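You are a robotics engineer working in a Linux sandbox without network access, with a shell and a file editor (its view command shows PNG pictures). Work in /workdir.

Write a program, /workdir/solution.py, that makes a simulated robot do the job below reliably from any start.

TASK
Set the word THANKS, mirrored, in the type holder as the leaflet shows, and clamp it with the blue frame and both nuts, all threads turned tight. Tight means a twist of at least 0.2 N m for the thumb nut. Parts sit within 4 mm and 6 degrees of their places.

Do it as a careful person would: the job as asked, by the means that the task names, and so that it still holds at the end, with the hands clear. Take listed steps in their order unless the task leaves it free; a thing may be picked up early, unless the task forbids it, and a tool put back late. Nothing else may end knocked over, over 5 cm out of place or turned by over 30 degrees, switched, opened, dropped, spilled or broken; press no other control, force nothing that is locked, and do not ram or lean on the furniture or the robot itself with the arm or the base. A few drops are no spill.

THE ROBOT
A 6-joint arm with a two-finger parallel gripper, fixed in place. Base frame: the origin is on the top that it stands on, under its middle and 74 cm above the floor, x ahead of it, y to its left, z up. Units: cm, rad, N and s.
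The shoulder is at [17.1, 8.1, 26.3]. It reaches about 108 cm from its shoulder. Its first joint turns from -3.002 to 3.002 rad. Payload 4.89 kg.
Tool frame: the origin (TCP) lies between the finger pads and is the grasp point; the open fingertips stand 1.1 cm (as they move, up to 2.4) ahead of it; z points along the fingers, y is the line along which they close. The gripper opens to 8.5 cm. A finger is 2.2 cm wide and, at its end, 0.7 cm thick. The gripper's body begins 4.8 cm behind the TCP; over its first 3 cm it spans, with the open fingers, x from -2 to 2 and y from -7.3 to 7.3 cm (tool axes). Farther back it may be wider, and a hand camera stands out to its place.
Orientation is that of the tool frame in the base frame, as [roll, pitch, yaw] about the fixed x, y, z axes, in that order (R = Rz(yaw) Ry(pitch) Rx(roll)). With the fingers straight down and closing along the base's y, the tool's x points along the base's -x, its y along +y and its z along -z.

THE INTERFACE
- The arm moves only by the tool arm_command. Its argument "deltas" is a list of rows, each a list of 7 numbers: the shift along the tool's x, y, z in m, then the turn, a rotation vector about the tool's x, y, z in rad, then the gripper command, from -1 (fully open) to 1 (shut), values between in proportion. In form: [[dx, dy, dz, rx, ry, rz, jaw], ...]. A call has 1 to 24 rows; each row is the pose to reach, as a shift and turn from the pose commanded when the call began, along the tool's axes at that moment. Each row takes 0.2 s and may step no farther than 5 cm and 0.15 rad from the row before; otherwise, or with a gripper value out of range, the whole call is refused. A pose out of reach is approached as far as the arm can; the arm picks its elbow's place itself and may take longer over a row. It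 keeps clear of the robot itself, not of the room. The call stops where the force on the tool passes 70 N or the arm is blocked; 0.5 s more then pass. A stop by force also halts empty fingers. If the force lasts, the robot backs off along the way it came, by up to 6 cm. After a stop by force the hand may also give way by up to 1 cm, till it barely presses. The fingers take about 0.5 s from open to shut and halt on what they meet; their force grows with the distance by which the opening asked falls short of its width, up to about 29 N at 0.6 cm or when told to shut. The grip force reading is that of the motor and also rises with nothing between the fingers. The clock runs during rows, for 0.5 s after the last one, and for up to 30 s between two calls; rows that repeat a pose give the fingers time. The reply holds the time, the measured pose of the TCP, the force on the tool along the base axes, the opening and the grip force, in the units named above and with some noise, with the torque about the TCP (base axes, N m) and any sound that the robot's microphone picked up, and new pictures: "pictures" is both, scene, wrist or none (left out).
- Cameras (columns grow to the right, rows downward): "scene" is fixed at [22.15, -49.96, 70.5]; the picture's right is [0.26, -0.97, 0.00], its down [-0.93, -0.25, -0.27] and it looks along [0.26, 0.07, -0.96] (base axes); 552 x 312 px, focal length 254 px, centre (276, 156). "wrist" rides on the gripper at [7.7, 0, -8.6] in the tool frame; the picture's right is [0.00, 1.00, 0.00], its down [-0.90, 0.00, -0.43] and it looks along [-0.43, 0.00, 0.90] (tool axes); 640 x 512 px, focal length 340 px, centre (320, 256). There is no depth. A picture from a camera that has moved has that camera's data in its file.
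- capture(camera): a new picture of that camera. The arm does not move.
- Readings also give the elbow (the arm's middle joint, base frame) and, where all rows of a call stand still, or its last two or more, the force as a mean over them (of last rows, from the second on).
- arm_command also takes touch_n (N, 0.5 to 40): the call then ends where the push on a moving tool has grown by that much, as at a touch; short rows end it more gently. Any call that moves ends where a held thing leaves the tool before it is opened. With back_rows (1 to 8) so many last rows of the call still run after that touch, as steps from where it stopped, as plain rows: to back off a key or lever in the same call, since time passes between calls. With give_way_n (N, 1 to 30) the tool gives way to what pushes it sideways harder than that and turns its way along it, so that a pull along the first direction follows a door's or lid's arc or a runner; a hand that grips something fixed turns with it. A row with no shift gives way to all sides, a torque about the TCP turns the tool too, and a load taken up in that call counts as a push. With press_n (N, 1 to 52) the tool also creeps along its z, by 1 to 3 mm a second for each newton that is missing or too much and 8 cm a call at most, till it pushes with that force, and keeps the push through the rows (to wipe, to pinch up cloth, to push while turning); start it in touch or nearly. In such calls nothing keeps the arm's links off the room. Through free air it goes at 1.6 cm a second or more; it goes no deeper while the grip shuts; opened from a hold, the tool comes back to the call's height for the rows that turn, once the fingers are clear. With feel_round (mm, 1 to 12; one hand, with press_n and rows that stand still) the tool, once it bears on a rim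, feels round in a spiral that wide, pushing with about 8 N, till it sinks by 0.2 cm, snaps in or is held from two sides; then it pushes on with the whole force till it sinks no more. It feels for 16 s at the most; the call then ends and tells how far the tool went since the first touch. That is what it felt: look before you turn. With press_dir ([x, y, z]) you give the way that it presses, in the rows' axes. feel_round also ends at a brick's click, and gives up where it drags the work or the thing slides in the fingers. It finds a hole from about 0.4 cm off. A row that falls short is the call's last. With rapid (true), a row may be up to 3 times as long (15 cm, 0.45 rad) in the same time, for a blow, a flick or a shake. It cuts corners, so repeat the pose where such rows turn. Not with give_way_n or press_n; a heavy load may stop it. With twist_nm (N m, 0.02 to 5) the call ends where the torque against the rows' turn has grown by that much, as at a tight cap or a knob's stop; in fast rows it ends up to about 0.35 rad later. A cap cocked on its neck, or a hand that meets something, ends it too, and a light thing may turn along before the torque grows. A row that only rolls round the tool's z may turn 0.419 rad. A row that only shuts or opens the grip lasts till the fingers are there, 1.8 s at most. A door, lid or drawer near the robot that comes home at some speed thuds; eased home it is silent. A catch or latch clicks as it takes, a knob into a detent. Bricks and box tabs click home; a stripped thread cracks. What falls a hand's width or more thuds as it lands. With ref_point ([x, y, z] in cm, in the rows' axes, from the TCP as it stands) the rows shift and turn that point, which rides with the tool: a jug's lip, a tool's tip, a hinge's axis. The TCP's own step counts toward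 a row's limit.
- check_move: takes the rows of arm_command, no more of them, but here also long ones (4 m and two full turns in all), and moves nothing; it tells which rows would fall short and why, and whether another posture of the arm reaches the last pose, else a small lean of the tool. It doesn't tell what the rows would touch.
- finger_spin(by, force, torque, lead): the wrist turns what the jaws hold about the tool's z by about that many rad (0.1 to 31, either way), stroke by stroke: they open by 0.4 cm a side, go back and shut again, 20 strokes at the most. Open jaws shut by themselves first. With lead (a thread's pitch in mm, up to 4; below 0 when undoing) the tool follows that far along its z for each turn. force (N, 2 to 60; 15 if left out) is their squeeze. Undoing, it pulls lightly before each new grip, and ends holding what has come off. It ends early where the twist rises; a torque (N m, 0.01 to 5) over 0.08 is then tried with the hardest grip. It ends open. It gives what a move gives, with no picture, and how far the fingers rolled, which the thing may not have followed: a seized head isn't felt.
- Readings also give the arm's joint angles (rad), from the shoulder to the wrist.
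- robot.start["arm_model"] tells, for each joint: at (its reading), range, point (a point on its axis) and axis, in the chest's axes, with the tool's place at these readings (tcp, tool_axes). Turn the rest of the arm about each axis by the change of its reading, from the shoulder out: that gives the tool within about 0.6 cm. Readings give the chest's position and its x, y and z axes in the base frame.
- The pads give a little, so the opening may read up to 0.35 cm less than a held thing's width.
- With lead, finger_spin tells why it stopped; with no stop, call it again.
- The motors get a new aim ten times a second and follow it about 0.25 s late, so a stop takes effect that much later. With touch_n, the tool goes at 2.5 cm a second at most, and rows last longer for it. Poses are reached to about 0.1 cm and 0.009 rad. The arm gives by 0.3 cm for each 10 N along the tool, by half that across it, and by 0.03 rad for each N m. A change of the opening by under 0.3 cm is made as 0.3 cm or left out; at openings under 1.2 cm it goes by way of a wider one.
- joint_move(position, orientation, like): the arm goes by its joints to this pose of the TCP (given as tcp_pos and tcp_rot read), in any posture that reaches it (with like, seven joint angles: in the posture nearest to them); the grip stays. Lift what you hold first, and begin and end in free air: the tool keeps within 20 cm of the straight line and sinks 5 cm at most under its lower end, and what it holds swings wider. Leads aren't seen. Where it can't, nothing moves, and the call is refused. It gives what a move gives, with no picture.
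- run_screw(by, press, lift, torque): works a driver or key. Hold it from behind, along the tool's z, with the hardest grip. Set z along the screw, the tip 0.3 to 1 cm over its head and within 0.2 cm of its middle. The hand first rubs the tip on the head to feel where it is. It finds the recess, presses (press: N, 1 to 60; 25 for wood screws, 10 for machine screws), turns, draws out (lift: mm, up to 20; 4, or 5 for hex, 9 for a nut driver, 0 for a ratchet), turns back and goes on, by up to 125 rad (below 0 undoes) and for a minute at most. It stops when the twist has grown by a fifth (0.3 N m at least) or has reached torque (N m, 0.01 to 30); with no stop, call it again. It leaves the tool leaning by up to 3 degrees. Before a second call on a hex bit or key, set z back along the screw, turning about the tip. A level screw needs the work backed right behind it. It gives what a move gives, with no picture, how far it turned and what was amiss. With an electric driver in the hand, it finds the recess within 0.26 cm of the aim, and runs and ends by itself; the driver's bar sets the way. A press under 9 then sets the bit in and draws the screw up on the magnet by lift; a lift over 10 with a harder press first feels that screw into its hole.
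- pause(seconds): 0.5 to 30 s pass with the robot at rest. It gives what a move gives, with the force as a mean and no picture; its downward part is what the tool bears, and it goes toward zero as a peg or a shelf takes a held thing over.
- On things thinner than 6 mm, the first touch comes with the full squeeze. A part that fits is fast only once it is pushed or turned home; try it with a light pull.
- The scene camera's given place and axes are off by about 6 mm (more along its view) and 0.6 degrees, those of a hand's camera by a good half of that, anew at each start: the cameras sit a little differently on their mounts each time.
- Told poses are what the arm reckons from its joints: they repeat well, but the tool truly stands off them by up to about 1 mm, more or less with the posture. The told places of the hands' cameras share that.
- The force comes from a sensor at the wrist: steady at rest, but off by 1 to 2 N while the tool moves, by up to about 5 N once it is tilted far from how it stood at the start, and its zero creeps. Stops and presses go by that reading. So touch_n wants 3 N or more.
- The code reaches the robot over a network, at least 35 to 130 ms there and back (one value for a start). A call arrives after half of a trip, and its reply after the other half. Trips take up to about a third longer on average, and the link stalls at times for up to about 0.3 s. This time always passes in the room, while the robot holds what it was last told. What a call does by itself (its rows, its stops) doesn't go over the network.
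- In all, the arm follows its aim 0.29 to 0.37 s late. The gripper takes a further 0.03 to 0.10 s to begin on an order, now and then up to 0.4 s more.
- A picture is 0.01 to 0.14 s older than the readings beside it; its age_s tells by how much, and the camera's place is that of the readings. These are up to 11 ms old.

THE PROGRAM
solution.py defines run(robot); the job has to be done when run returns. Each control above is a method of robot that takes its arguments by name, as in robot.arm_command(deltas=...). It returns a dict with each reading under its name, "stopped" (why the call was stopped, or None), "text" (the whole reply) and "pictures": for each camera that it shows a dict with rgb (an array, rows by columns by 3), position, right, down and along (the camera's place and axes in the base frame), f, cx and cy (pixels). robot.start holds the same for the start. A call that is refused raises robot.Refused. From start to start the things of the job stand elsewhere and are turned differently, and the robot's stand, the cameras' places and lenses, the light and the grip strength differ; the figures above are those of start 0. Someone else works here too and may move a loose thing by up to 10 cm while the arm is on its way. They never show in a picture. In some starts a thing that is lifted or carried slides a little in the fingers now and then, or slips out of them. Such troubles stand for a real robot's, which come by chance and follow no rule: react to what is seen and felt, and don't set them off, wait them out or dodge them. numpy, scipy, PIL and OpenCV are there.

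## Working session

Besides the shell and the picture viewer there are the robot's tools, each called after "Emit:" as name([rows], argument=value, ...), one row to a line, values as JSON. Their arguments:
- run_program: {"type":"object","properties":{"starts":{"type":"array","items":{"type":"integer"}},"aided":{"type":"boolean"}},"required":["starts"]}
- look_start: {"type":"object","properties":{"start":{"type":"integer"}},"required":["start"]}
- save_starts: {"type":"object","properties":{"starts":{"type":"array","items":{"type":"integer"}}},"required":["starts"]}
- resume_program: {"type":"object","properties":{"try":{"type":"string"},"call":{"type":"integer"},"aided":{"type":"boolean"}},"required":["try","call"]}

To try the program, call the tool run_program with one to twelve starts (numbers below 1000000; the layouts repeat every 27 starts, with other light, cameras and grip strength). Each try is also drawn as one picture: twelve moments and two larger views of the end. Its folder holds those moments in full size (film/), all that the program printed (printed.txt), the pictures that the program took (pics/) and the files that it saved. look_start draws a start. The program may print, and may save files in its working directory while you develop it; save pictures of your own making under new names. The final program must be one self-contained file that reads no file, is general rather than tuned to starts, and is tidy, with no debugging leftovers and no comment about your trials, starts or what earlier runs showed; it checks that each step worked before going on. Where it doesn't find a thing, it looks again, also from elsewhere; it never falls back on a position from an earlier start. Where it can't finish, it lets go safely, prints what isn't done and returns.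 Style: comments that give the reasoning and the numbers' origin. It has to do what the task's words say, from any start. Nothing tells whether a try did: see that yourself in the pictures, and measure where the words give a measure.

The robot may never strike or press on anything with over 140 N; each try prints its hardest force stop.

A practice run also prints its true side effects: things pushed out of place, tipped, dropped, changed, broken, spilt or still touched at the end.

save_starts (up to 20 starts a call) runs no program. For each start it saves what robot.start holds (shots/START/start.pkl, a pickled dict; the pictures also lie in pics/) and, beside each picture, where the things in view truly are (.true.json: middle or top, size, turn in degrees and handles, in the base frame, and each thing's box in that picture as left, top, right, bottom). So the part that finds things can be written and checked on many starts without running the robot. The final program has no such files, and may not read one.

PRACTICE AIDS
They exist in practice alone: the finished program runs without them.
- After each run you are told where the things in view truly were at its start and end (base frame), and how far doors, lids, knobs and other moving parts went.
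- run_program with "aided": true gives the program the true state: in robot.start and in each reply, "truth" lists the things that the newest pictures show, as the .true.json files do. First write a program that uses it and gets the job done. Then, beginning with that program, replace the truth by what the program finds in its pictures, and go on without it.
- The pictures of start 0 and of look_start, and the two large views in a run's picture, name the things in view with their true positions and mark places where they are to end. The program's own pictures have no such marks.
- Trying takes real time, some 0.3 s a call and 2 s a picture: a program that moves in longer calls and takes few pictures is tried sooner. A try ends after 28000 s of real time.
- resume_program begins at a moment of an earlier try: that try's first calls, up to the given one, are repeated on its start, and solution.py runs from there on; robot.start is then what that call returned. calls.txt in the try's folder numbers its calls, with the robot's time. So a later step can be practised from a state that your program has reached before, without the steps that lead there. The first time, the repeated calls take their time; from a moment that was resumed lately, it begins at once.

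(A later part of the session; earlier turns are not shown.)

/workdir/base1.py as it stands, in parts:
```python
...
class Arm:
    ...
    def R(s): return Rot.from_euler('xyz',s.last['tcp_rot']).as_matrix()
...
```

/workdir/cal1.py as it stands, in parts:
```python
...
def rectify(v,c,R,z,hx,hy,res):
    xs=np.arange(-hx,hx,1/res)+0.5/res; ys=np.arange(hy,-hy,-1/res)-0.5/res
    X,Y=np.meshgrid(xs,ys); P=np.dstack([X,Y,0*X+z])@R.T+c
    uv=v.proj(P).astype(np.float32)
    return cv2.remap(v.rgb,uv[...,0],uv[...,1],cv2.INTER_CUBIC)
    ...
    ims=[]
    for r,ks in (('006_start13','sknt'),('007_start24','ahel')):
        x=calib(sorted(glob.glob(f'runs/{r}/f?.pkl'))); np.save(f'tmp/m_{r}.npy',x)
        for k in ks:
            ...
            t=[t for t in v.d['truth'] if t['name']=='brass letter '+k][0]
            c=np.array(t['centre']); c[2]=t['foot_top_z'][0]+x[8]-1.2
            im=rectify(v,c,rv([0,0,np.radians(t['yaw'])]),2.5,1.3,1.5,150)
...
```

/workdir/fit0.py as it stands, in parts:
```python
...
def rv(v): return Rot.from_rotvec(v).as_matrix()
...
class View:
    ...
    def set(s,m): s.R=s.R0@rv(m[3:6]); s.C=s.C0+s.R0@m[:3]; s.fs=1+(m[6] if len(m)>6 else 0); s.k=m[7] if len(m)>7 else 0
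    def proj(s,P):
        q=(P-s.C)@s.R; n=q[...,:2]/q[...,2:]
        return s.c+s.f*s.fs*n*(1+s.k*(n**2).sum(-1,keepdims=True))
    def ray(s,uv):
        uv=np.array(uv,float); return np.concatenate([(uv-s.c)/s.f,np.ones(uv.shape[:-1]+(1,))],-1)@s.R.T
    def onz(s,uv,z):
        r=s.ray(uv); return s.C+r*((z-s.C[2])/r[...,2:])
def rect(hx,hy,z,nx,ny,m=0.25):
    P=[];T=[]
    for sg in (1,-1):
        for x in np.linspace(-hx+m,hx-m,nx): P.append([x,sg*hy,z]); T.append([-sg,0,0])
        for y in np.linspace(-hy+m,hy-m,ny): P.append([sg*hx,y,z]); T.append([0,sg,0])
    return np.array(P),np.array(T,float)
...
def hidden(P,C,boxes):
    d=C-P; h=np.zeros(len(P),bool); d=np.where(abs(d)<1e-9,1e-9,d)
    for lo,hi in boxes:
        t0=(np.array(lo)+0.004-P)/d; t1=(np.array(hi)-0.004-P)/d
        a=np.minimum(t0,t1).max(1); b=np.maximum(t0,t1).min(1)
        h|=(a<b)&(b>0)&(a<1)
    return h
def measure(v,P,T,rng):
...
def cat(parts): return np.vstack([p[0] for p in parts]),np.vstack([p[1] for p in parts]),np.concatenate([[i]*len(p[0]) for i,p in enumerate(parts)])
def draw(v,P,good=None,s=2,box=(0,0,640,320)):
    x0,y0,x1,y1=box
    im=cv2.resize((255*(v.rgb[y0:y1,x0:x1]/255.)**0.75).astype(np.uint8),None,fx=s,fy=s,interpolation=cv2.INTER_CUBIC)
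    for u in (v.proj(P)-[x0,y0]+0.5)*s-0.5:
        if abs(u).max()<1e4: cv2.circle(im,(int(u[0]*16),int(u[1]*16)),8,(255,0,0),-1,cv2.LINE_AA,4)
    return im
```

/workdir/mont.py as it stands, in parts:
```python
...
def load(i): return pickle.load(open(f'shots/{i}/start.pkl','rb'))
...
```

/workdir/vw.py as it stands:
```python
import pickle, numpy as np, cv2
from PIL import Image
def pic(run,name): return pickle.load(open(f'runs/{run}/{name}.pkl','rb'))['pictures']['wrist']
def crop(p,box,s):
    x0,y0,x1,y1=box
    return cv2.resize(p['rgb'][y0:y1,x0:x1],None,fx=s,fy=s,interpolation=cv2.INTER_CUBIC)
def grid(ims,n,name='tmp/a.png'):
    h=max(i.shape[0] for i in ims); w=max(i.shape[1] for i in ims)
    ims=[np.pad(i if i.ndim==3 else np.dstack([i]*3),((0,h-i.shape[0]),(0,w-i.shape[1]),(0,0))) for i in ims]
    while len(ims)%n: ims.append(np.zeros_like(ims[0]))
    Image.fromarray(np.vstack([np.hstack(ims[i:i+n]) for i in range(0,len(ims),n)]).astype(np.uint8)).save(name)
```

```bash
cd /workdir; cat > gl2.py <<'E'
from cal1 import *
from vw import grid
import os
S=[(-57,50),(-34,33),(-25,44),(-14,49),(0,51),(12,50),(22,46),(30,37),(30,30),(22,22),(13,18),(-24,12),(-42,2),(-56,-13),(-62,-33),(-56,-54),(-40,-71),(-22,-79),(0,-82),(24,-78),(45,-67)]
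G=dict(s=[S+[(-x,-y) for x,y in S]],
k=[[(-79,82),(-3,12),(-79,-77),(-79,-82),(-42,-82),(21,-9),(48,-33),(48,-82),(79,-82),(79,82),(48,82),(48,10),(-35,82)]],
n=[[(94,82),(53,82),(-63,-45),(-63,82),(-94,82),(-94,-82),(-53,-82),(63,45),(63,-82),(94,-82)]],
t=[[(74,82),(-74,82),(-74,51),(-16,51),(-16,-82),(16,-82),(16,51),(74,51)]],
a=[[(-20,82),(-85,-82),(-52,-82),(-37,-47),(37,-47),(52,-82),(85,-82),(20,82)],[(0,50),(25,-16),(-25,-16)]],
h=[[(90,82),(58,82),(58,15),(-58,15),(-58,82),(-90,82),(-90,-82),(-58,-82),(-58,-15),(58,-15),(58,-82),(90,-82)]])
def poly(ps,z,sx,sy):
    P=[];T=[]
    for p in ps:
        p=np.array(p)/100
        for a,b in zip(p,np.roll(p,-1,0)):
            l=np.linalg.norm(b-a); n=int(round(l/0.16))
            for t in (np.arange(n)+0.5)/max(n,1): P.append([*((a+(b-a)*t)*[sx,sy]),z]); T.append([*(b-a)/l,0])
    return np.array(P),np.array(T)
def vert(hx,hy,z0,z1,n):
    P=[[sx*hx,sy*hy,z] for sx in (1,-1) for sy in (1,-1) for z in np.linspace(z0,z1,n)]
    return np.array(P),np.tile([0,0,1.],(len(P),1))
def model(k,d):
    parts=[rect(d['w'],d['fy'],0.0,8,12,0.2),rect(d['w'],d['fy'],d['fz'],8,12,0.2),rect(d['w'],d['by'],d['bz'],8,10,0.2),vert(d['w'],d['by'],0.9,1.9,6),vert(d['w'],d['fy'],0.15,0.45,2)]
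    if k!='spacer': parts+=[poly(G[k],d['gz'],d['sx'],d['sy']),rect(d['kx'],d['ky'],d['kz'],8,10,0.2)]
    return parts,[([-d['w'],-d['fy'],0],[d['w'],d['fy'],d['fz']]),([-d['w'],-d['by'],0],[d['w'],d['by'],d['bz']])]
ims=[]
for r,ks in (('006_start13',['s','k','t','spacer']),('007_start24',['a','h'])):
    m=np.load(f'tmp/m_{r}.npy')
    for k in ks:
        VS=[View(f'runs/{r}/{k}_{i}.pkl',True) for i in range(6) if os.path.exists(f'runs/{r}/{k}_{i}.pkl')]
        for v in VS: v.set(m[:6])
        t=[t for t in VS[0].d['truth'] if t['name'].split()[-1]==k][0]
        w=t['size'][0]/2
        D=dict(w=w,fy=1.5,fz=0.6,by=1.1,bz=2.2 if k!='spacer' else 2.05,gz=2.5,sx=1,sy=1,kx=w-0.1,ky=1.0,kz=2.25); keys=list(D)
        z0=t['foot_top_z'][0]+m[8]-1.2
        x=np.r_[t['centre'][:2],z0,np.radians(t['yaw']),[D[q] for q in keys]]; x0=x.copy()
        for it,rng in enumerate([6,4,3,3,2,2,2]):
            parts,boxes=model(k,dict(zip(keys,x[4:]))); P,T,g=cat(parts); R=rv([0,0,x[3]]); p=x[:3]; obs=[]
            for v in VS:
                vis=~hidden(P,R.T@(v.C-p),boxes)
                if it<2 and k!='spacer': vis&=g==5
                q,n,b,good=measure(v,P@R.T+p,T@R.T,rng); i=np.where(good&vis)[0]
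                obs.append((v,i,q[i],n[i],np.minimum(b[i]/12,1)))
            sig=np.r_[1,1,0.02,1,[0.001 if it<2 else 0.2]*len(keys)]; sig[4+keys.index('gz')]=0.2
            def res(x):
                W=cat(model(k,dict(zip(keys,x[4:])))[0])[0]@rv([0,0,x[3]]).T+x[:3]
                return np.r_[np.concatenate([((v.proj(W[i])-q)*n).sum(1)*w for v,i,q,n,w in obs]),(x-x0)/sig*0.3]
            x=least_squares(res,x,loss='cauchy',f_scale=0.6,x_scale=sig.clip(max=0.1),max_nfev=12).x
        print(k,np.round(x[:4]-x0[:4],3),{q:round(float(u),3) for q,u in zip(keys,x[4:])},np.median(abs(res(x))).round(2))
        if k in ('k','spacer','a'):
          for v in VS[1:6]:
            u=np.clip(v.proj(p+[0,0,1.3]).astype(int),52,580)
            ims.append(draw(v,(P@R.T+p)[~hidden(P,R.T@(v.C-p),boxes)],s=3,box=(u[0]-52,u[1]-52,u[0]+52,u[1]+52)))
grid(ims,5)
E
python3 gl2.py
```

```text
s [ 0.03  -0.054  0.033  0.003] {'w': 0.802, 'fy': 1.49, 'fz': 0.557, 'by': 1.102, 'bz': 2.171, 'gz': 2.47, 'sx': 1.022, 'sy': 0.988, 'kx': 0.703, 'ky': 1.021, 'kz': 2.293} 0.39
k [ 0.072 -0.075  0.05   0.002] {'w': 0.956, 'fy': 1.467, 'fz': 0.535, 'by': 1.101, 'bz': 2.172, 'gz': 2.466, 'sx': 1.001, 'sy': 1.004, 'kx': 0.851, 'ky': 1.085, 'kz': 2.294} 0.34
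t [ 0.052 -0.061  0.039 -0.007] {'w': 0.9, 'fy': 1.471, 'fz': 0.527, 'by': 1.106, 'bz': 2.197, 'gz': 2.479, 'sx': 0.989, 'sy': 0.997, 'kx': 0.807, 'ky': 1.092, 'kz': 2.313} 0.29
spacer [-0.008 -0.1    0.034  0.004] {'w': 0.59, 'fy': 1.494, 'fz': 0.676, 'by': 1.101, 'bz': 1.984, 'gz': 2.5, 'sx': 1.0, 'sy': 1.0, 'kx': 0.5, 'ky': 1.0, 'kz': 2.25} 0.24
a [ 0.01   0.017 -0.042 -0.006] {'w': 0.966, 'fy': 1.465, 'fz': 0.766, 'by': 1.048, 'bz': 2.477, 'gz': 2.566, 'sx': 1.025, 'sy': 1.003, 'kx': 0.9, 'ky': 1.0, 'kz': 2.25} 0.42
h [ 0.024  0.027  0.045 -0.002] {'w': 1.053, 'fy': 1.479, 'fz': 0.557, 'by': 1.06, 'bz': 2.161, 'gz': 2.484, 'sx': 0.988, 'sy': 0.973, 'kx': 0.905, 'ky': 1.062, 'kz': 2.192} 0.38
```

View /workdir/tmp/a.png

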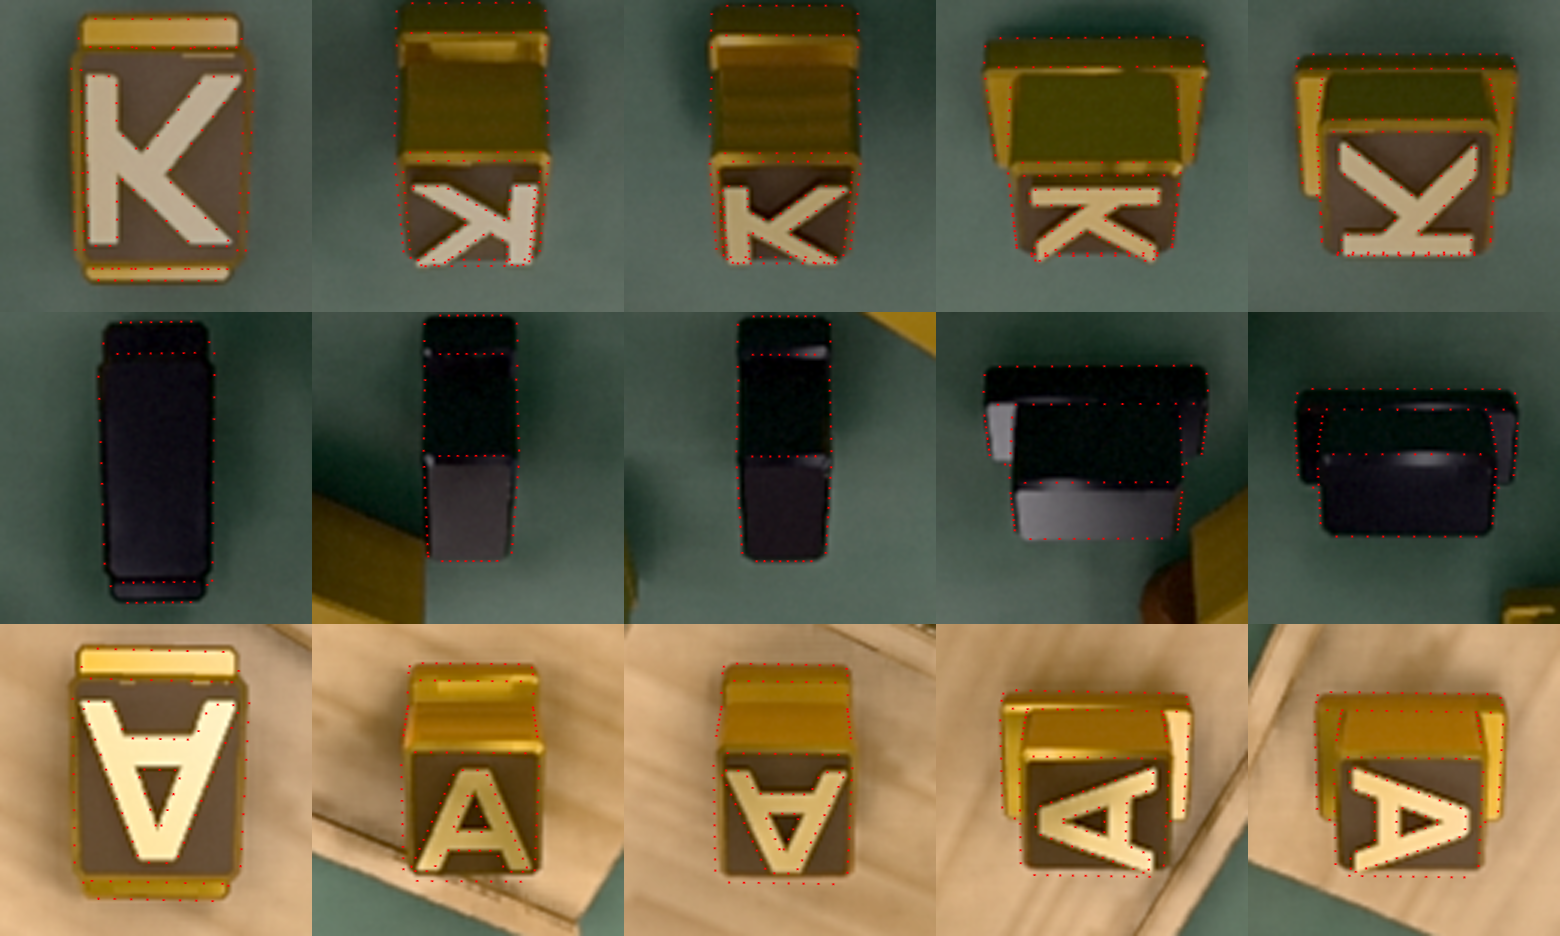

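```bash
cd /workdir; python3 - <<'E'
from fit0 import *
from vw import grid,crop
from cal1 import rectify
v=View('runs/004_start0/l0.pkl')
R=rv([0,0,np.radians(96)]); c=np.array([0,-57.9,0])
for uv,z in (((100,107),0),((547,69),0),((546,399),26.5)): print(np.round((v.onz(uv,z)-c)@R,2))
m=np.load('tmp/m_006_start13.npy')
def tri(obs):
    A=0;b=0
    for v,uv in obs:
        r=v.ray(uv); r/=np.linalg.norm(r); M=np.eye(3)-np.outer(r,r); A=A+M; b=b+M@v.C
    return np.linalg.solve(A,b)
a=View('runs/006_start13/ped.pkl',True); b=View('runs/006_start13/ped2.pkl',True); a.set(m[:6]); b.set(m[:6])
f=lambda x,y,i:((x-512*i)/0.8,(y-410)/0.8)
print(tri([(a,f(822,632,1)),(b,f(1360,562,2))]),tri([(a,f(822,621,1)),(b,f(1355,554,2))]),tri([(a,f(577,573,1)),(b,f(1207,692,2))]),tri([(a,f(752,716,1)),(b,f(1428,667,2))]))
ims=[]
v=View('runs/005_start0/b0.pkl')
im=rectify(v,np.array([30.5,-80.5,0]),np.eye(3),1.0,14,14,22); ims.append(im)
for i in (2,4):
    d=pickle.load(open(f'shots/{[0,0,37,0,24][i]}/start.pkl','rb'))['pictures']; ims.append(cv2.resize(d['wrist']['rgb'],None,fx=0.8,fy=0.8))
grid(ims,3)
for w in ('8.5','4.0','2.1','0'):
    v=View(f'runs/006_start13/g{w}.pkl',True); v.set(m[:6])
    Rt=Rot.from_euler('xyz',v.d['tcp_rot']).as_matrix(); pt=np.array(v.d['tcp_pos'])
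    dark=cv2.GaussianBlur(v.img,(0,0),0.6)
    o=v.d['opening']/2
    ys=np.arange(-7,7,0.02); zs=np.arange(3,-4,-0.02); Y,Z=np.meshgrid(ys,zs)
    uv=v.proj(np.dstack([0*Y+1.1,Y,Z])@Rt.T+pt).astype(np.float32)
    im=(255*(cv2.remap(v.rgb,uv[...,0],uv[...,1],cv2.INTER_CUBIC)/255.)**0.6).astype(np.uint8)
    for z in range(-3,3): cv2.line(im,(0,int((3-z)*50)),(700,int((3-z)*50)),(0,255,255),1)
    for y in range(-6,7): cv2.line(im,(int((7+y)*50),0),(int((7+y)*50),400),(0,255,255),1)
    ims.append(im)
grid(ims[3:],2,'tmp/b.png')
E
```

```text
[21.02 -9.74  0.  ]
[-21.62  -9.36   0.  ]
[-24.39  11.96  26.5 ]
[ 14.99152964 -21.72569887   9.79974206] [ 15.4602366  -21.79071961   7.77262734] [13.85829804 13.53160156  9.05280719] [-11.89260997 -17.84648124   7.42053888]
```

View /workdir/tmp/a.png

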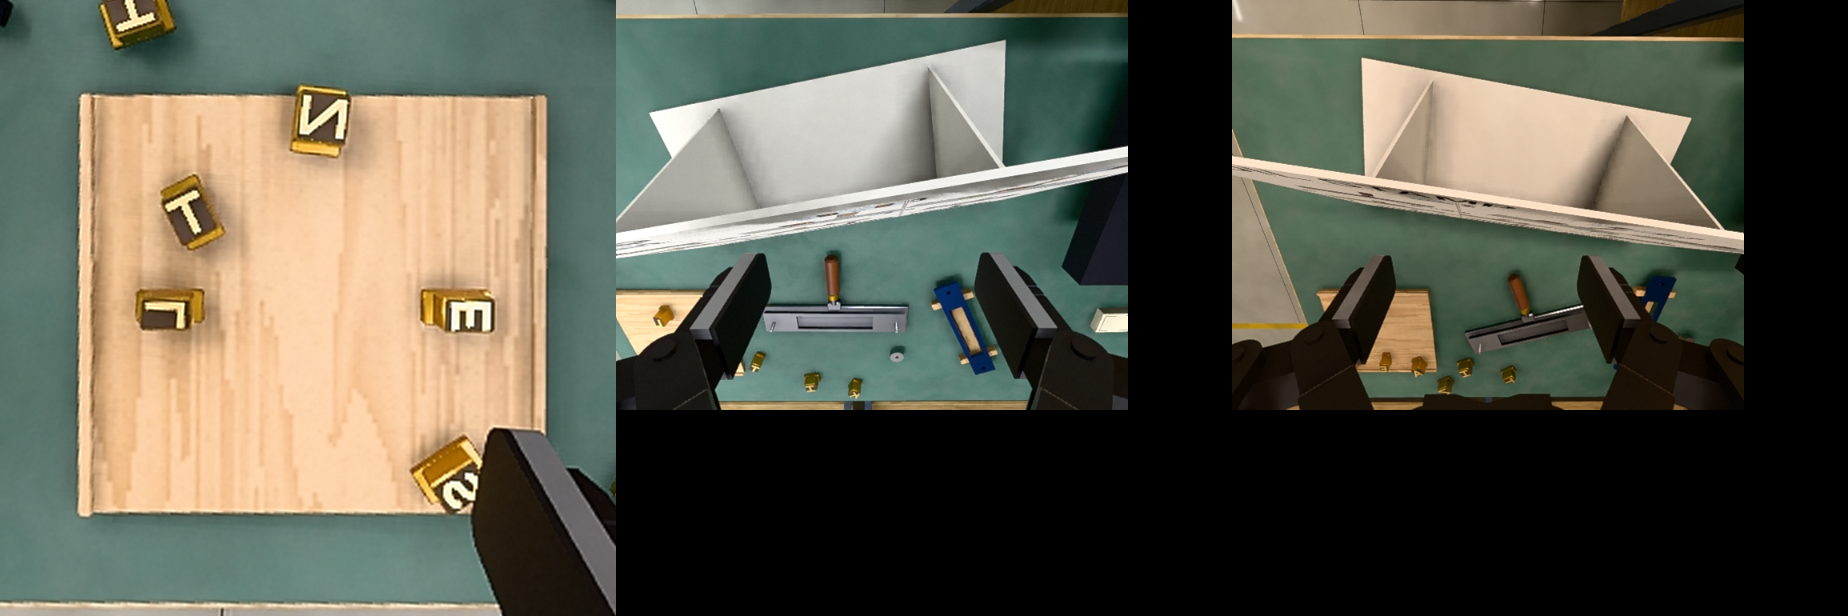

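View /workdir/tmp/b.png

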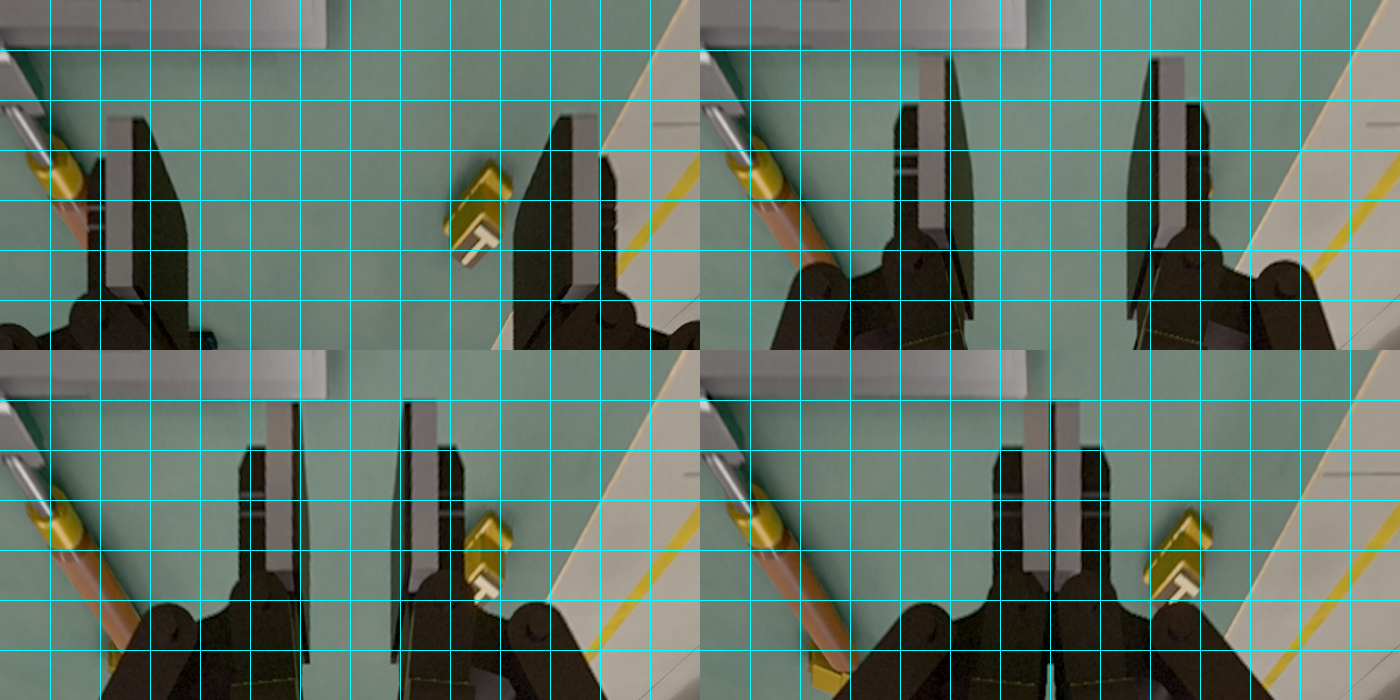

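```bash
cd /workdir; cat > src/a_geometry.py <<'E'
"""Set THANKS, mirrored, in the type holder and clamp it with the frame and both nuts.

The leaflet's order: S and K, N and A, H and T, the spacer, the frame, the nuts.
Seen with the handle pointing away, S stands at the left end of the pocket, the
spacer at the right end, and the letters' heads point to the handle.

All things are found with the hand camera.  The fits leave about 0.5 mm of play,
so each part is lined up in a picture that shows it in the fingers together with
the holder.  Lengths are in cm, angles in rad, forces in N.
"""
import itertools

import cv2
import numpy as np
from scipy.ndimage import gaussian_filter1d
from scipy.spatial.transform import Rotation

UP = np.array([0.0, 0.0, 1.0])
deg = np.radians


class Trouble(Exception):
    """A step could not be done."""


# ---------------------------------------------------------------- geometry

def turn(x=0.0, y=0.0, z=0.0):
    """The matrix of a rotation vector."""
    return cv2.Rodrigues(np.array([x, y, z], float))[0]


def turn_of(R):
    return Rotation.from_matrix(R).as_rotvec()


def norm(v):
    return float(np.linalg.norm(v))


def heading(v):
    return float(np.arctan2(v[1], v[0]))


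def ring(count, start=0.0):
    """So many angles, evenly round the circle."""
    return start + np.arange(count) * 2 * np.pi / count


class Pose:
    """A rigid placement; `pose @ x` carries another pose, or points, along."""

    def __init__(self, p=(0, 0, 0), R=np.eye(3)):
        self.p, self.R = np.array(p, float), np.array(R, float)

    def __matmul__(self, other):
        if isinstance(other, Pose):
            return Pose(self @ other.p, self.R @ other.R)
        return np.asarray(other, float) @ self.R.T + self.p

    def inv(self):
        return Pose(-self.R.T @ self.p, self.R.T)

    def nudged(self, step):
        """Shifted and turned by six numbers along the pose's own axes."""
        return self @ Pose(step[:3], turn(*step[3:]))

    def step_to(self, other):
        rel = self.inv() @ other
        return np.r_[rel.p, turn_of(rel.R)]

    def shifted(self, shift):
        return Pose(self.p + shift, self.R)

    def at_height(self, z):
        return Pose([self.p[0], self.p[1], z], self.R)

    @property
    def yaw(self):
        return heading(self.R[:, 0])

    @property
    def tilt(self):
        return float(np.arccos(np.clip(self.R[2, 2], -1, 1)))


def flat(x, y, z=0.0, yaw=0.0):
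    return Pose([x, y, z], turn(z=yaw))


def fingers_down(yaw):
    """Tool axes with the fingers straight down and the camera towards yaw."""
    return turn(z=yaw) @ np.diag([1.0, -1.0, -1.0])


def box(x, y, z):
    """A box as its lowest and highest corner; a single number stands for plus and minus."""
    return np.array([(-s, s) if np.isscalar(s) else sorted(s) for s in (x, y, z)], float).T


def corners(solid):
    return np.array(list(itertools.product(*solid.T)))


def distance_to(points, solid):
    """Signed distance of points from a box."""
    d = np.maximum(solid[0] - points, points - solid[1])
    return np.linalg.norm(np.maximum(d, 0), axis=-1) + np.minimum(d.max(-1), 0)


E
cat > src/b_arm.py <<'E'
# ---------------------------------------------------------------- the arm

# Link lengths as robot.start["arm_model"] gives them: the first axis at the
# shoulder's height, upper arm, forearm, and the wrist's three offsets.
SHOULDER = np.array([6.0, 0.0, 26.3])
UPPER_ARM, FOREARM, WRIST_SIDE, WRIST_OUT, WRIST_TO_TCP = 42.5, 39.2, 13.4, 10.0, 24.2
ELBOW_RANGE = (0.22, 2.80)   # a little inside the joint's 0.03 to 2.86
ROLL_LIMIT = 3.02            # the last joint ends at 3.05
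PEDESTAL = box((-20, 15.3), (-22, 14.5), (0, 10))   # the robot's stand, measured in pictures
WIDE = 8.5


def fingertip(opening):
    """How far the fingertips stand ahead of the TCP: they swing on a 5.7 cm link,
    from 1.1 cm when open to 2.4 cm when shut."""
    return 2.42 - 5.7 + np.sqrt(5.7 ** 2 - (opening / 2 - 0.63) ** 2)


def arm_axes(base, pitch):
    """Outward and sideways in the arm's plane, and the way of the wrist's middle link."""
    out = np.array([np.cos(base), np.sin(base), 0.0])
    return out, np.array([-out[1], out[0], 0.0]), out * np.cos(pitch) - UP * np.sin(pitch)


class Posture:
    """The elbow-up posture of a tool pose.  `wrist` is the tool's pitch in the arm's
    plane, its lean out of that plane and the last joint's angle."""

    def __init__(self, tool):
        x, z = tool.R[:, 0], tool.R[:, 2]
        self.centre = tool.p - WRIST_TO_TCP * z
        v = self.centre - SHOULDER
        base = heading(v) - np.arcsin(WRIST_SIDE / max(norm(v[:2]), WRIST_SIDE))
        pitch = np.arctan2(-z @ arm_axes(base, 0)[0], -z[2])
        out, self.side, self.link = arm_axes(base, pitch)
        roll = np.arctan2(np.cross(x, self.link) @ z, -self.link @ x)
        self.wrist = np.array([pitch, -np.arcsin(np.clip(z @ self.side, -1, 1)), roll])
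        v = v - WRIST_OUT * self.link
        cos = ((v @ out) ** 2 + v[2] ** 2 - UPPER_ARM ** 2 - FOREARM ** 2) / (2 * UPPER_ARM * FOREARM)
        self.bend = np.arccos(np.clip(cos, -1, 1))
        rise = np.arctan2(v @ out, v[2]) - np.arctan2(
            FOREARM * np.sin(self.bend), UPPER_ARM + FOREARM * np.cos(self.bend))
        self.elbow = SHOULDER + UPPER_ARM * (out * np.sin(rise) + UP * np.cos(rise))
        self.reachable = (ELBOW_RANGE[0] < self.bend < ELBOW_RANGE[1] and abs(roll) < ROLL_LIMIT
                          and abs(self.wrist[1]) < 1.1 and rise > -1.3)


def tool_from_wrist(p, wrist):
    """The inverse of Posture.wrist: the tool's pose at p."""
    pitch, lean, roll = wrist
    v = p - SHOULDER
    base = heading(v) - np.arcsin(np.clip((WRIST_SIDE - WRIST_TO_TCP * np.sin(lean)) / norm(v[:2]), -1, 1))
    _, side, link = arm_axes(base, pitch)
    z = np.cross(side, link) * np.cos(lean) - side * np.sin(lean)
    x = turn(*(z * roll)) @ -link
    return Pose(p, np.column_stack([x, np.cross(z, x), z]))


def hand_balls(opening):
    """The hand as balls (x, y, z, radius) in the tool frame; sizes from the robot's
    description and from pictures.  The fingers are exact, the rest has some margin."""
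    o, tip = opening / 2, fingertip(opening)
    balls = [(x, s * (o + dy), tip - dz, 0.0) for s in (1, -1) for x in (-1.1, 0, 1.1)
             for dy, dz in ((0, 0), (0.7, 0), (0, 0.7), (0.7, 0.7), (0, 1.3), (1.2, 1.3), (1.2, 2.2), (1.2, 3.1))]
    for s in (1, -1):
        balls += [(0, s * (o + 0.8), tip - 5.2, 1.9), (0, s * (4.4 + 0.2 * o), -6.5, 2.3), (0, s * 2, -7, 2.3)]
    balls += [(0, 0, -11.5, 4.2), (0, 0, -15.5, 4.6), (8.3, 0, -10.2, 3.0), (5, 0, -12, 2.5)]
    return np.array(balls)


def clearance(tool, opening, solids):
    """The least gap between the robot and the table, its stand, its own upper arm or
    any of solids (pairs of pose and box); far below zero if the pose is out of reach."""
    posture = Posture(tool)
    if not posture.reachable:
        return -99.0
    hand = hand_balls(opening)
    middle = posture.centre - WRIST_OUT * posture.link
    first = middle - WRIST_SIDE * posture.side
    wrist = [posture.centre + d * tool.R[:, 2] for d in (4, 0, -3)] + [middle + d * posture.link for d in (5, 0, -2)]
    forearm = [first + d * posture.side for d in (9, 4.5, -2)]
    forearm += [first + t * (posture.elbow - first) for t in np.arange(0, 0.8, 0.1)]
    points = np.vstack([tool @ hand[:, :3], wrist, forearm])
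    radii = np.r_[hand[:, 3], [5.2] * len(wrist), [5.5] * len(forearm)]   # links of 4 cm radius, plus margin
    gap = (points[:, 2] - radii).min()
    for pose, solid in [(Pose(), PEDESTAL)] + list(solids):
        gap = min(gap, (distance_to(pose.inv() @ points, solid) - radii).min())
    # The upper arm swings in the same plane as the hand.
    upper = SHOULDER + WRIST_SIDE * posture.side + np.outer(np.linspace(0, 0.6, 5), posture.elbow - SHOULDER)
    near = slice(0, len(hand) + len(wrist))
    apart = np.linalg.norm(points[near, None] - upper, axis=2).min(1)
    return min(gap, (apart - radii[near]).min() - 6.5)


def sweep(start, end, step, turn_step=0.13):
    """Poses along the straight line from start to end, one for each row.  The wrist's
    angles change evenly, so the last joint never passes through its stop."""
    w0, w1 = Posture(start).wrist, Posture(end).wrist
    count = max(1, int(np.ceil(norm(end.p - start.p) / step)), int(norm(turn_of(start.R.T @ end.R)) / turn_step))
    while True:
        poses = [tool_from_wrist(start.p + t * (end.p - start.p), w0 + t * (w1 - w0))
                 for t in np.linspace(0, 1, count + 1)]
        worst = max(norm(turn_of(a.R.T @ b.R)) for a, b in zip(poses, poses[1:]))
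        if worst <= turn_step or count > 200:
            return poses[1:]
        count = max(count + 1, int(count * worst / turn_step))


class Arm:
    """Moves given as poses in the base frame, each from the last reading."""

    def __init__(self, robot):
        self.robot, self.reply, self.jaw = robot, robot.start, -1.0

    @property
    def tool(self):
        return Pose(self.reply["tcp_pos"], Rotation.from_euler("xyz", self.reply["tcp_rot"]).as_matrix())

    @property
    def opening(self):
        return self.reply["opening"]

    def send(self, poses, **options):
        """One call; tells why it was stopped, if it was."""
        tool = self.tool
        rows = [[*map(float, tool.step_to(pose) * [0.01, 0.01, 0.01, 1, 1, 1]), self.jaw] for pose in poses]
        self.reply = self.robot.arm_command(deltas=rows, **options)
        return self.reply["stopped"]

    def follow(self, poses, **options):
        for i in range(0, len(poses), 24):
            stopped = self.send(poses[i:i + 24], **options)
            if stopped:
                return stopped
        return None

    def line(self, target, step=3.0, **options):
        return self.follow(sweep(self.tool, target, step), **options)

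    def settle(self, target):
        """A move ends up to 1 mm and 0.009 rad off; take that out by the readings."""
        for _ in range(4):
            miss = self.tool.step_to(target)
            if norm(miss[:3]) < 0.022 and norm(miss[3:]) < 0.002:
                return
            self.follow(sweep(self.tool, target, 1.0) + [target])

    def wait(self, rows=3, **options):
        return self.send([self.tool] * rows, **options)

    def set_opening(self, opening):
        jaw = float(np.clip(1 - 2 * opening / WIDE, -1, 1))
        if jaw != self.jaw:
            self.jaw = jaw
            self.wait()

    def force(self):
        """The force on the tool, as a mean at rest."""
        self.reply = self.robot.pause(seconds=0.5)
        return np.array(self.reply["force"], float)


E
cat > t_arm.py <<'E'
exec(open('src/a_geometry.py').read()+open('src/b_arm.py').read())
import pickle,glob,time
def leaflet_solids(pose):
    lean=np.arctan2(16,26.5)
    return [(pose@Pose([0,-9.65,0],turn(x=-lean)),box(21,(0,0.6),(0,31))),(pose,box(21,(-4,9.65),(0,9))),(pose,box(15,(1,9.65),(0,18)))]
for r in ('006_start13','007_start24'):
  D=[(f.split('/')[-1][:-4],pickle.load(open(f,'rb'))) for f in glob.glob(f'runs/{r}/*.pkl')]
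  D.sort(key=lambda x:x[1]['t'])
  L=None
  for n,d in D:
    for t in d['truth']:
        if t['name']=='leaflet' and L is None: L=flat(*t['centre'][:2],0,deg(t['yaw']))
  for n,d in D:
    if d['t']>260 and r[2]=='6': break
    tool=Pose(d['tcp_pos'],Rotation.from_euler('xyz',d['tcp_rot']).as_matrix())
    P=Posture(tool); t2=tool_from_wrist(tool.p,P.wrist)
    assert norm(tool.step_to(t2))<1e-6
    c=clearance(tool,8.5,leaflet_solids(L))
    if c<1.5: print(n,round(c,2),round(clearance(tool,8.5,[]),2),np.round(P.wrist,2),d['joint angles'],np.round(P.elbow-d['elbow'],1))
t=time.time()
for i in range(100): clearance(tool,8.5,leaflet_solids(L)*8)
print((time.time()-t)/100)
E
python3 t_arm.py
```

```text
n_0 0.87 7.74 [-0.03 -0.    1.33] [-1.682, 0.784, 0.0, 1.431, 2.248, 1.566, 1.333] [-0.7  0.1  0. ]
n_3 -1.15 7.64 [ 0.22 -0.62 -1.96] [-1.775, 0.827, 0.0, 1.417, 2.021, 0.953, -1.963] [-0.7  0.2  0. ]
0.0009623217582702637
```

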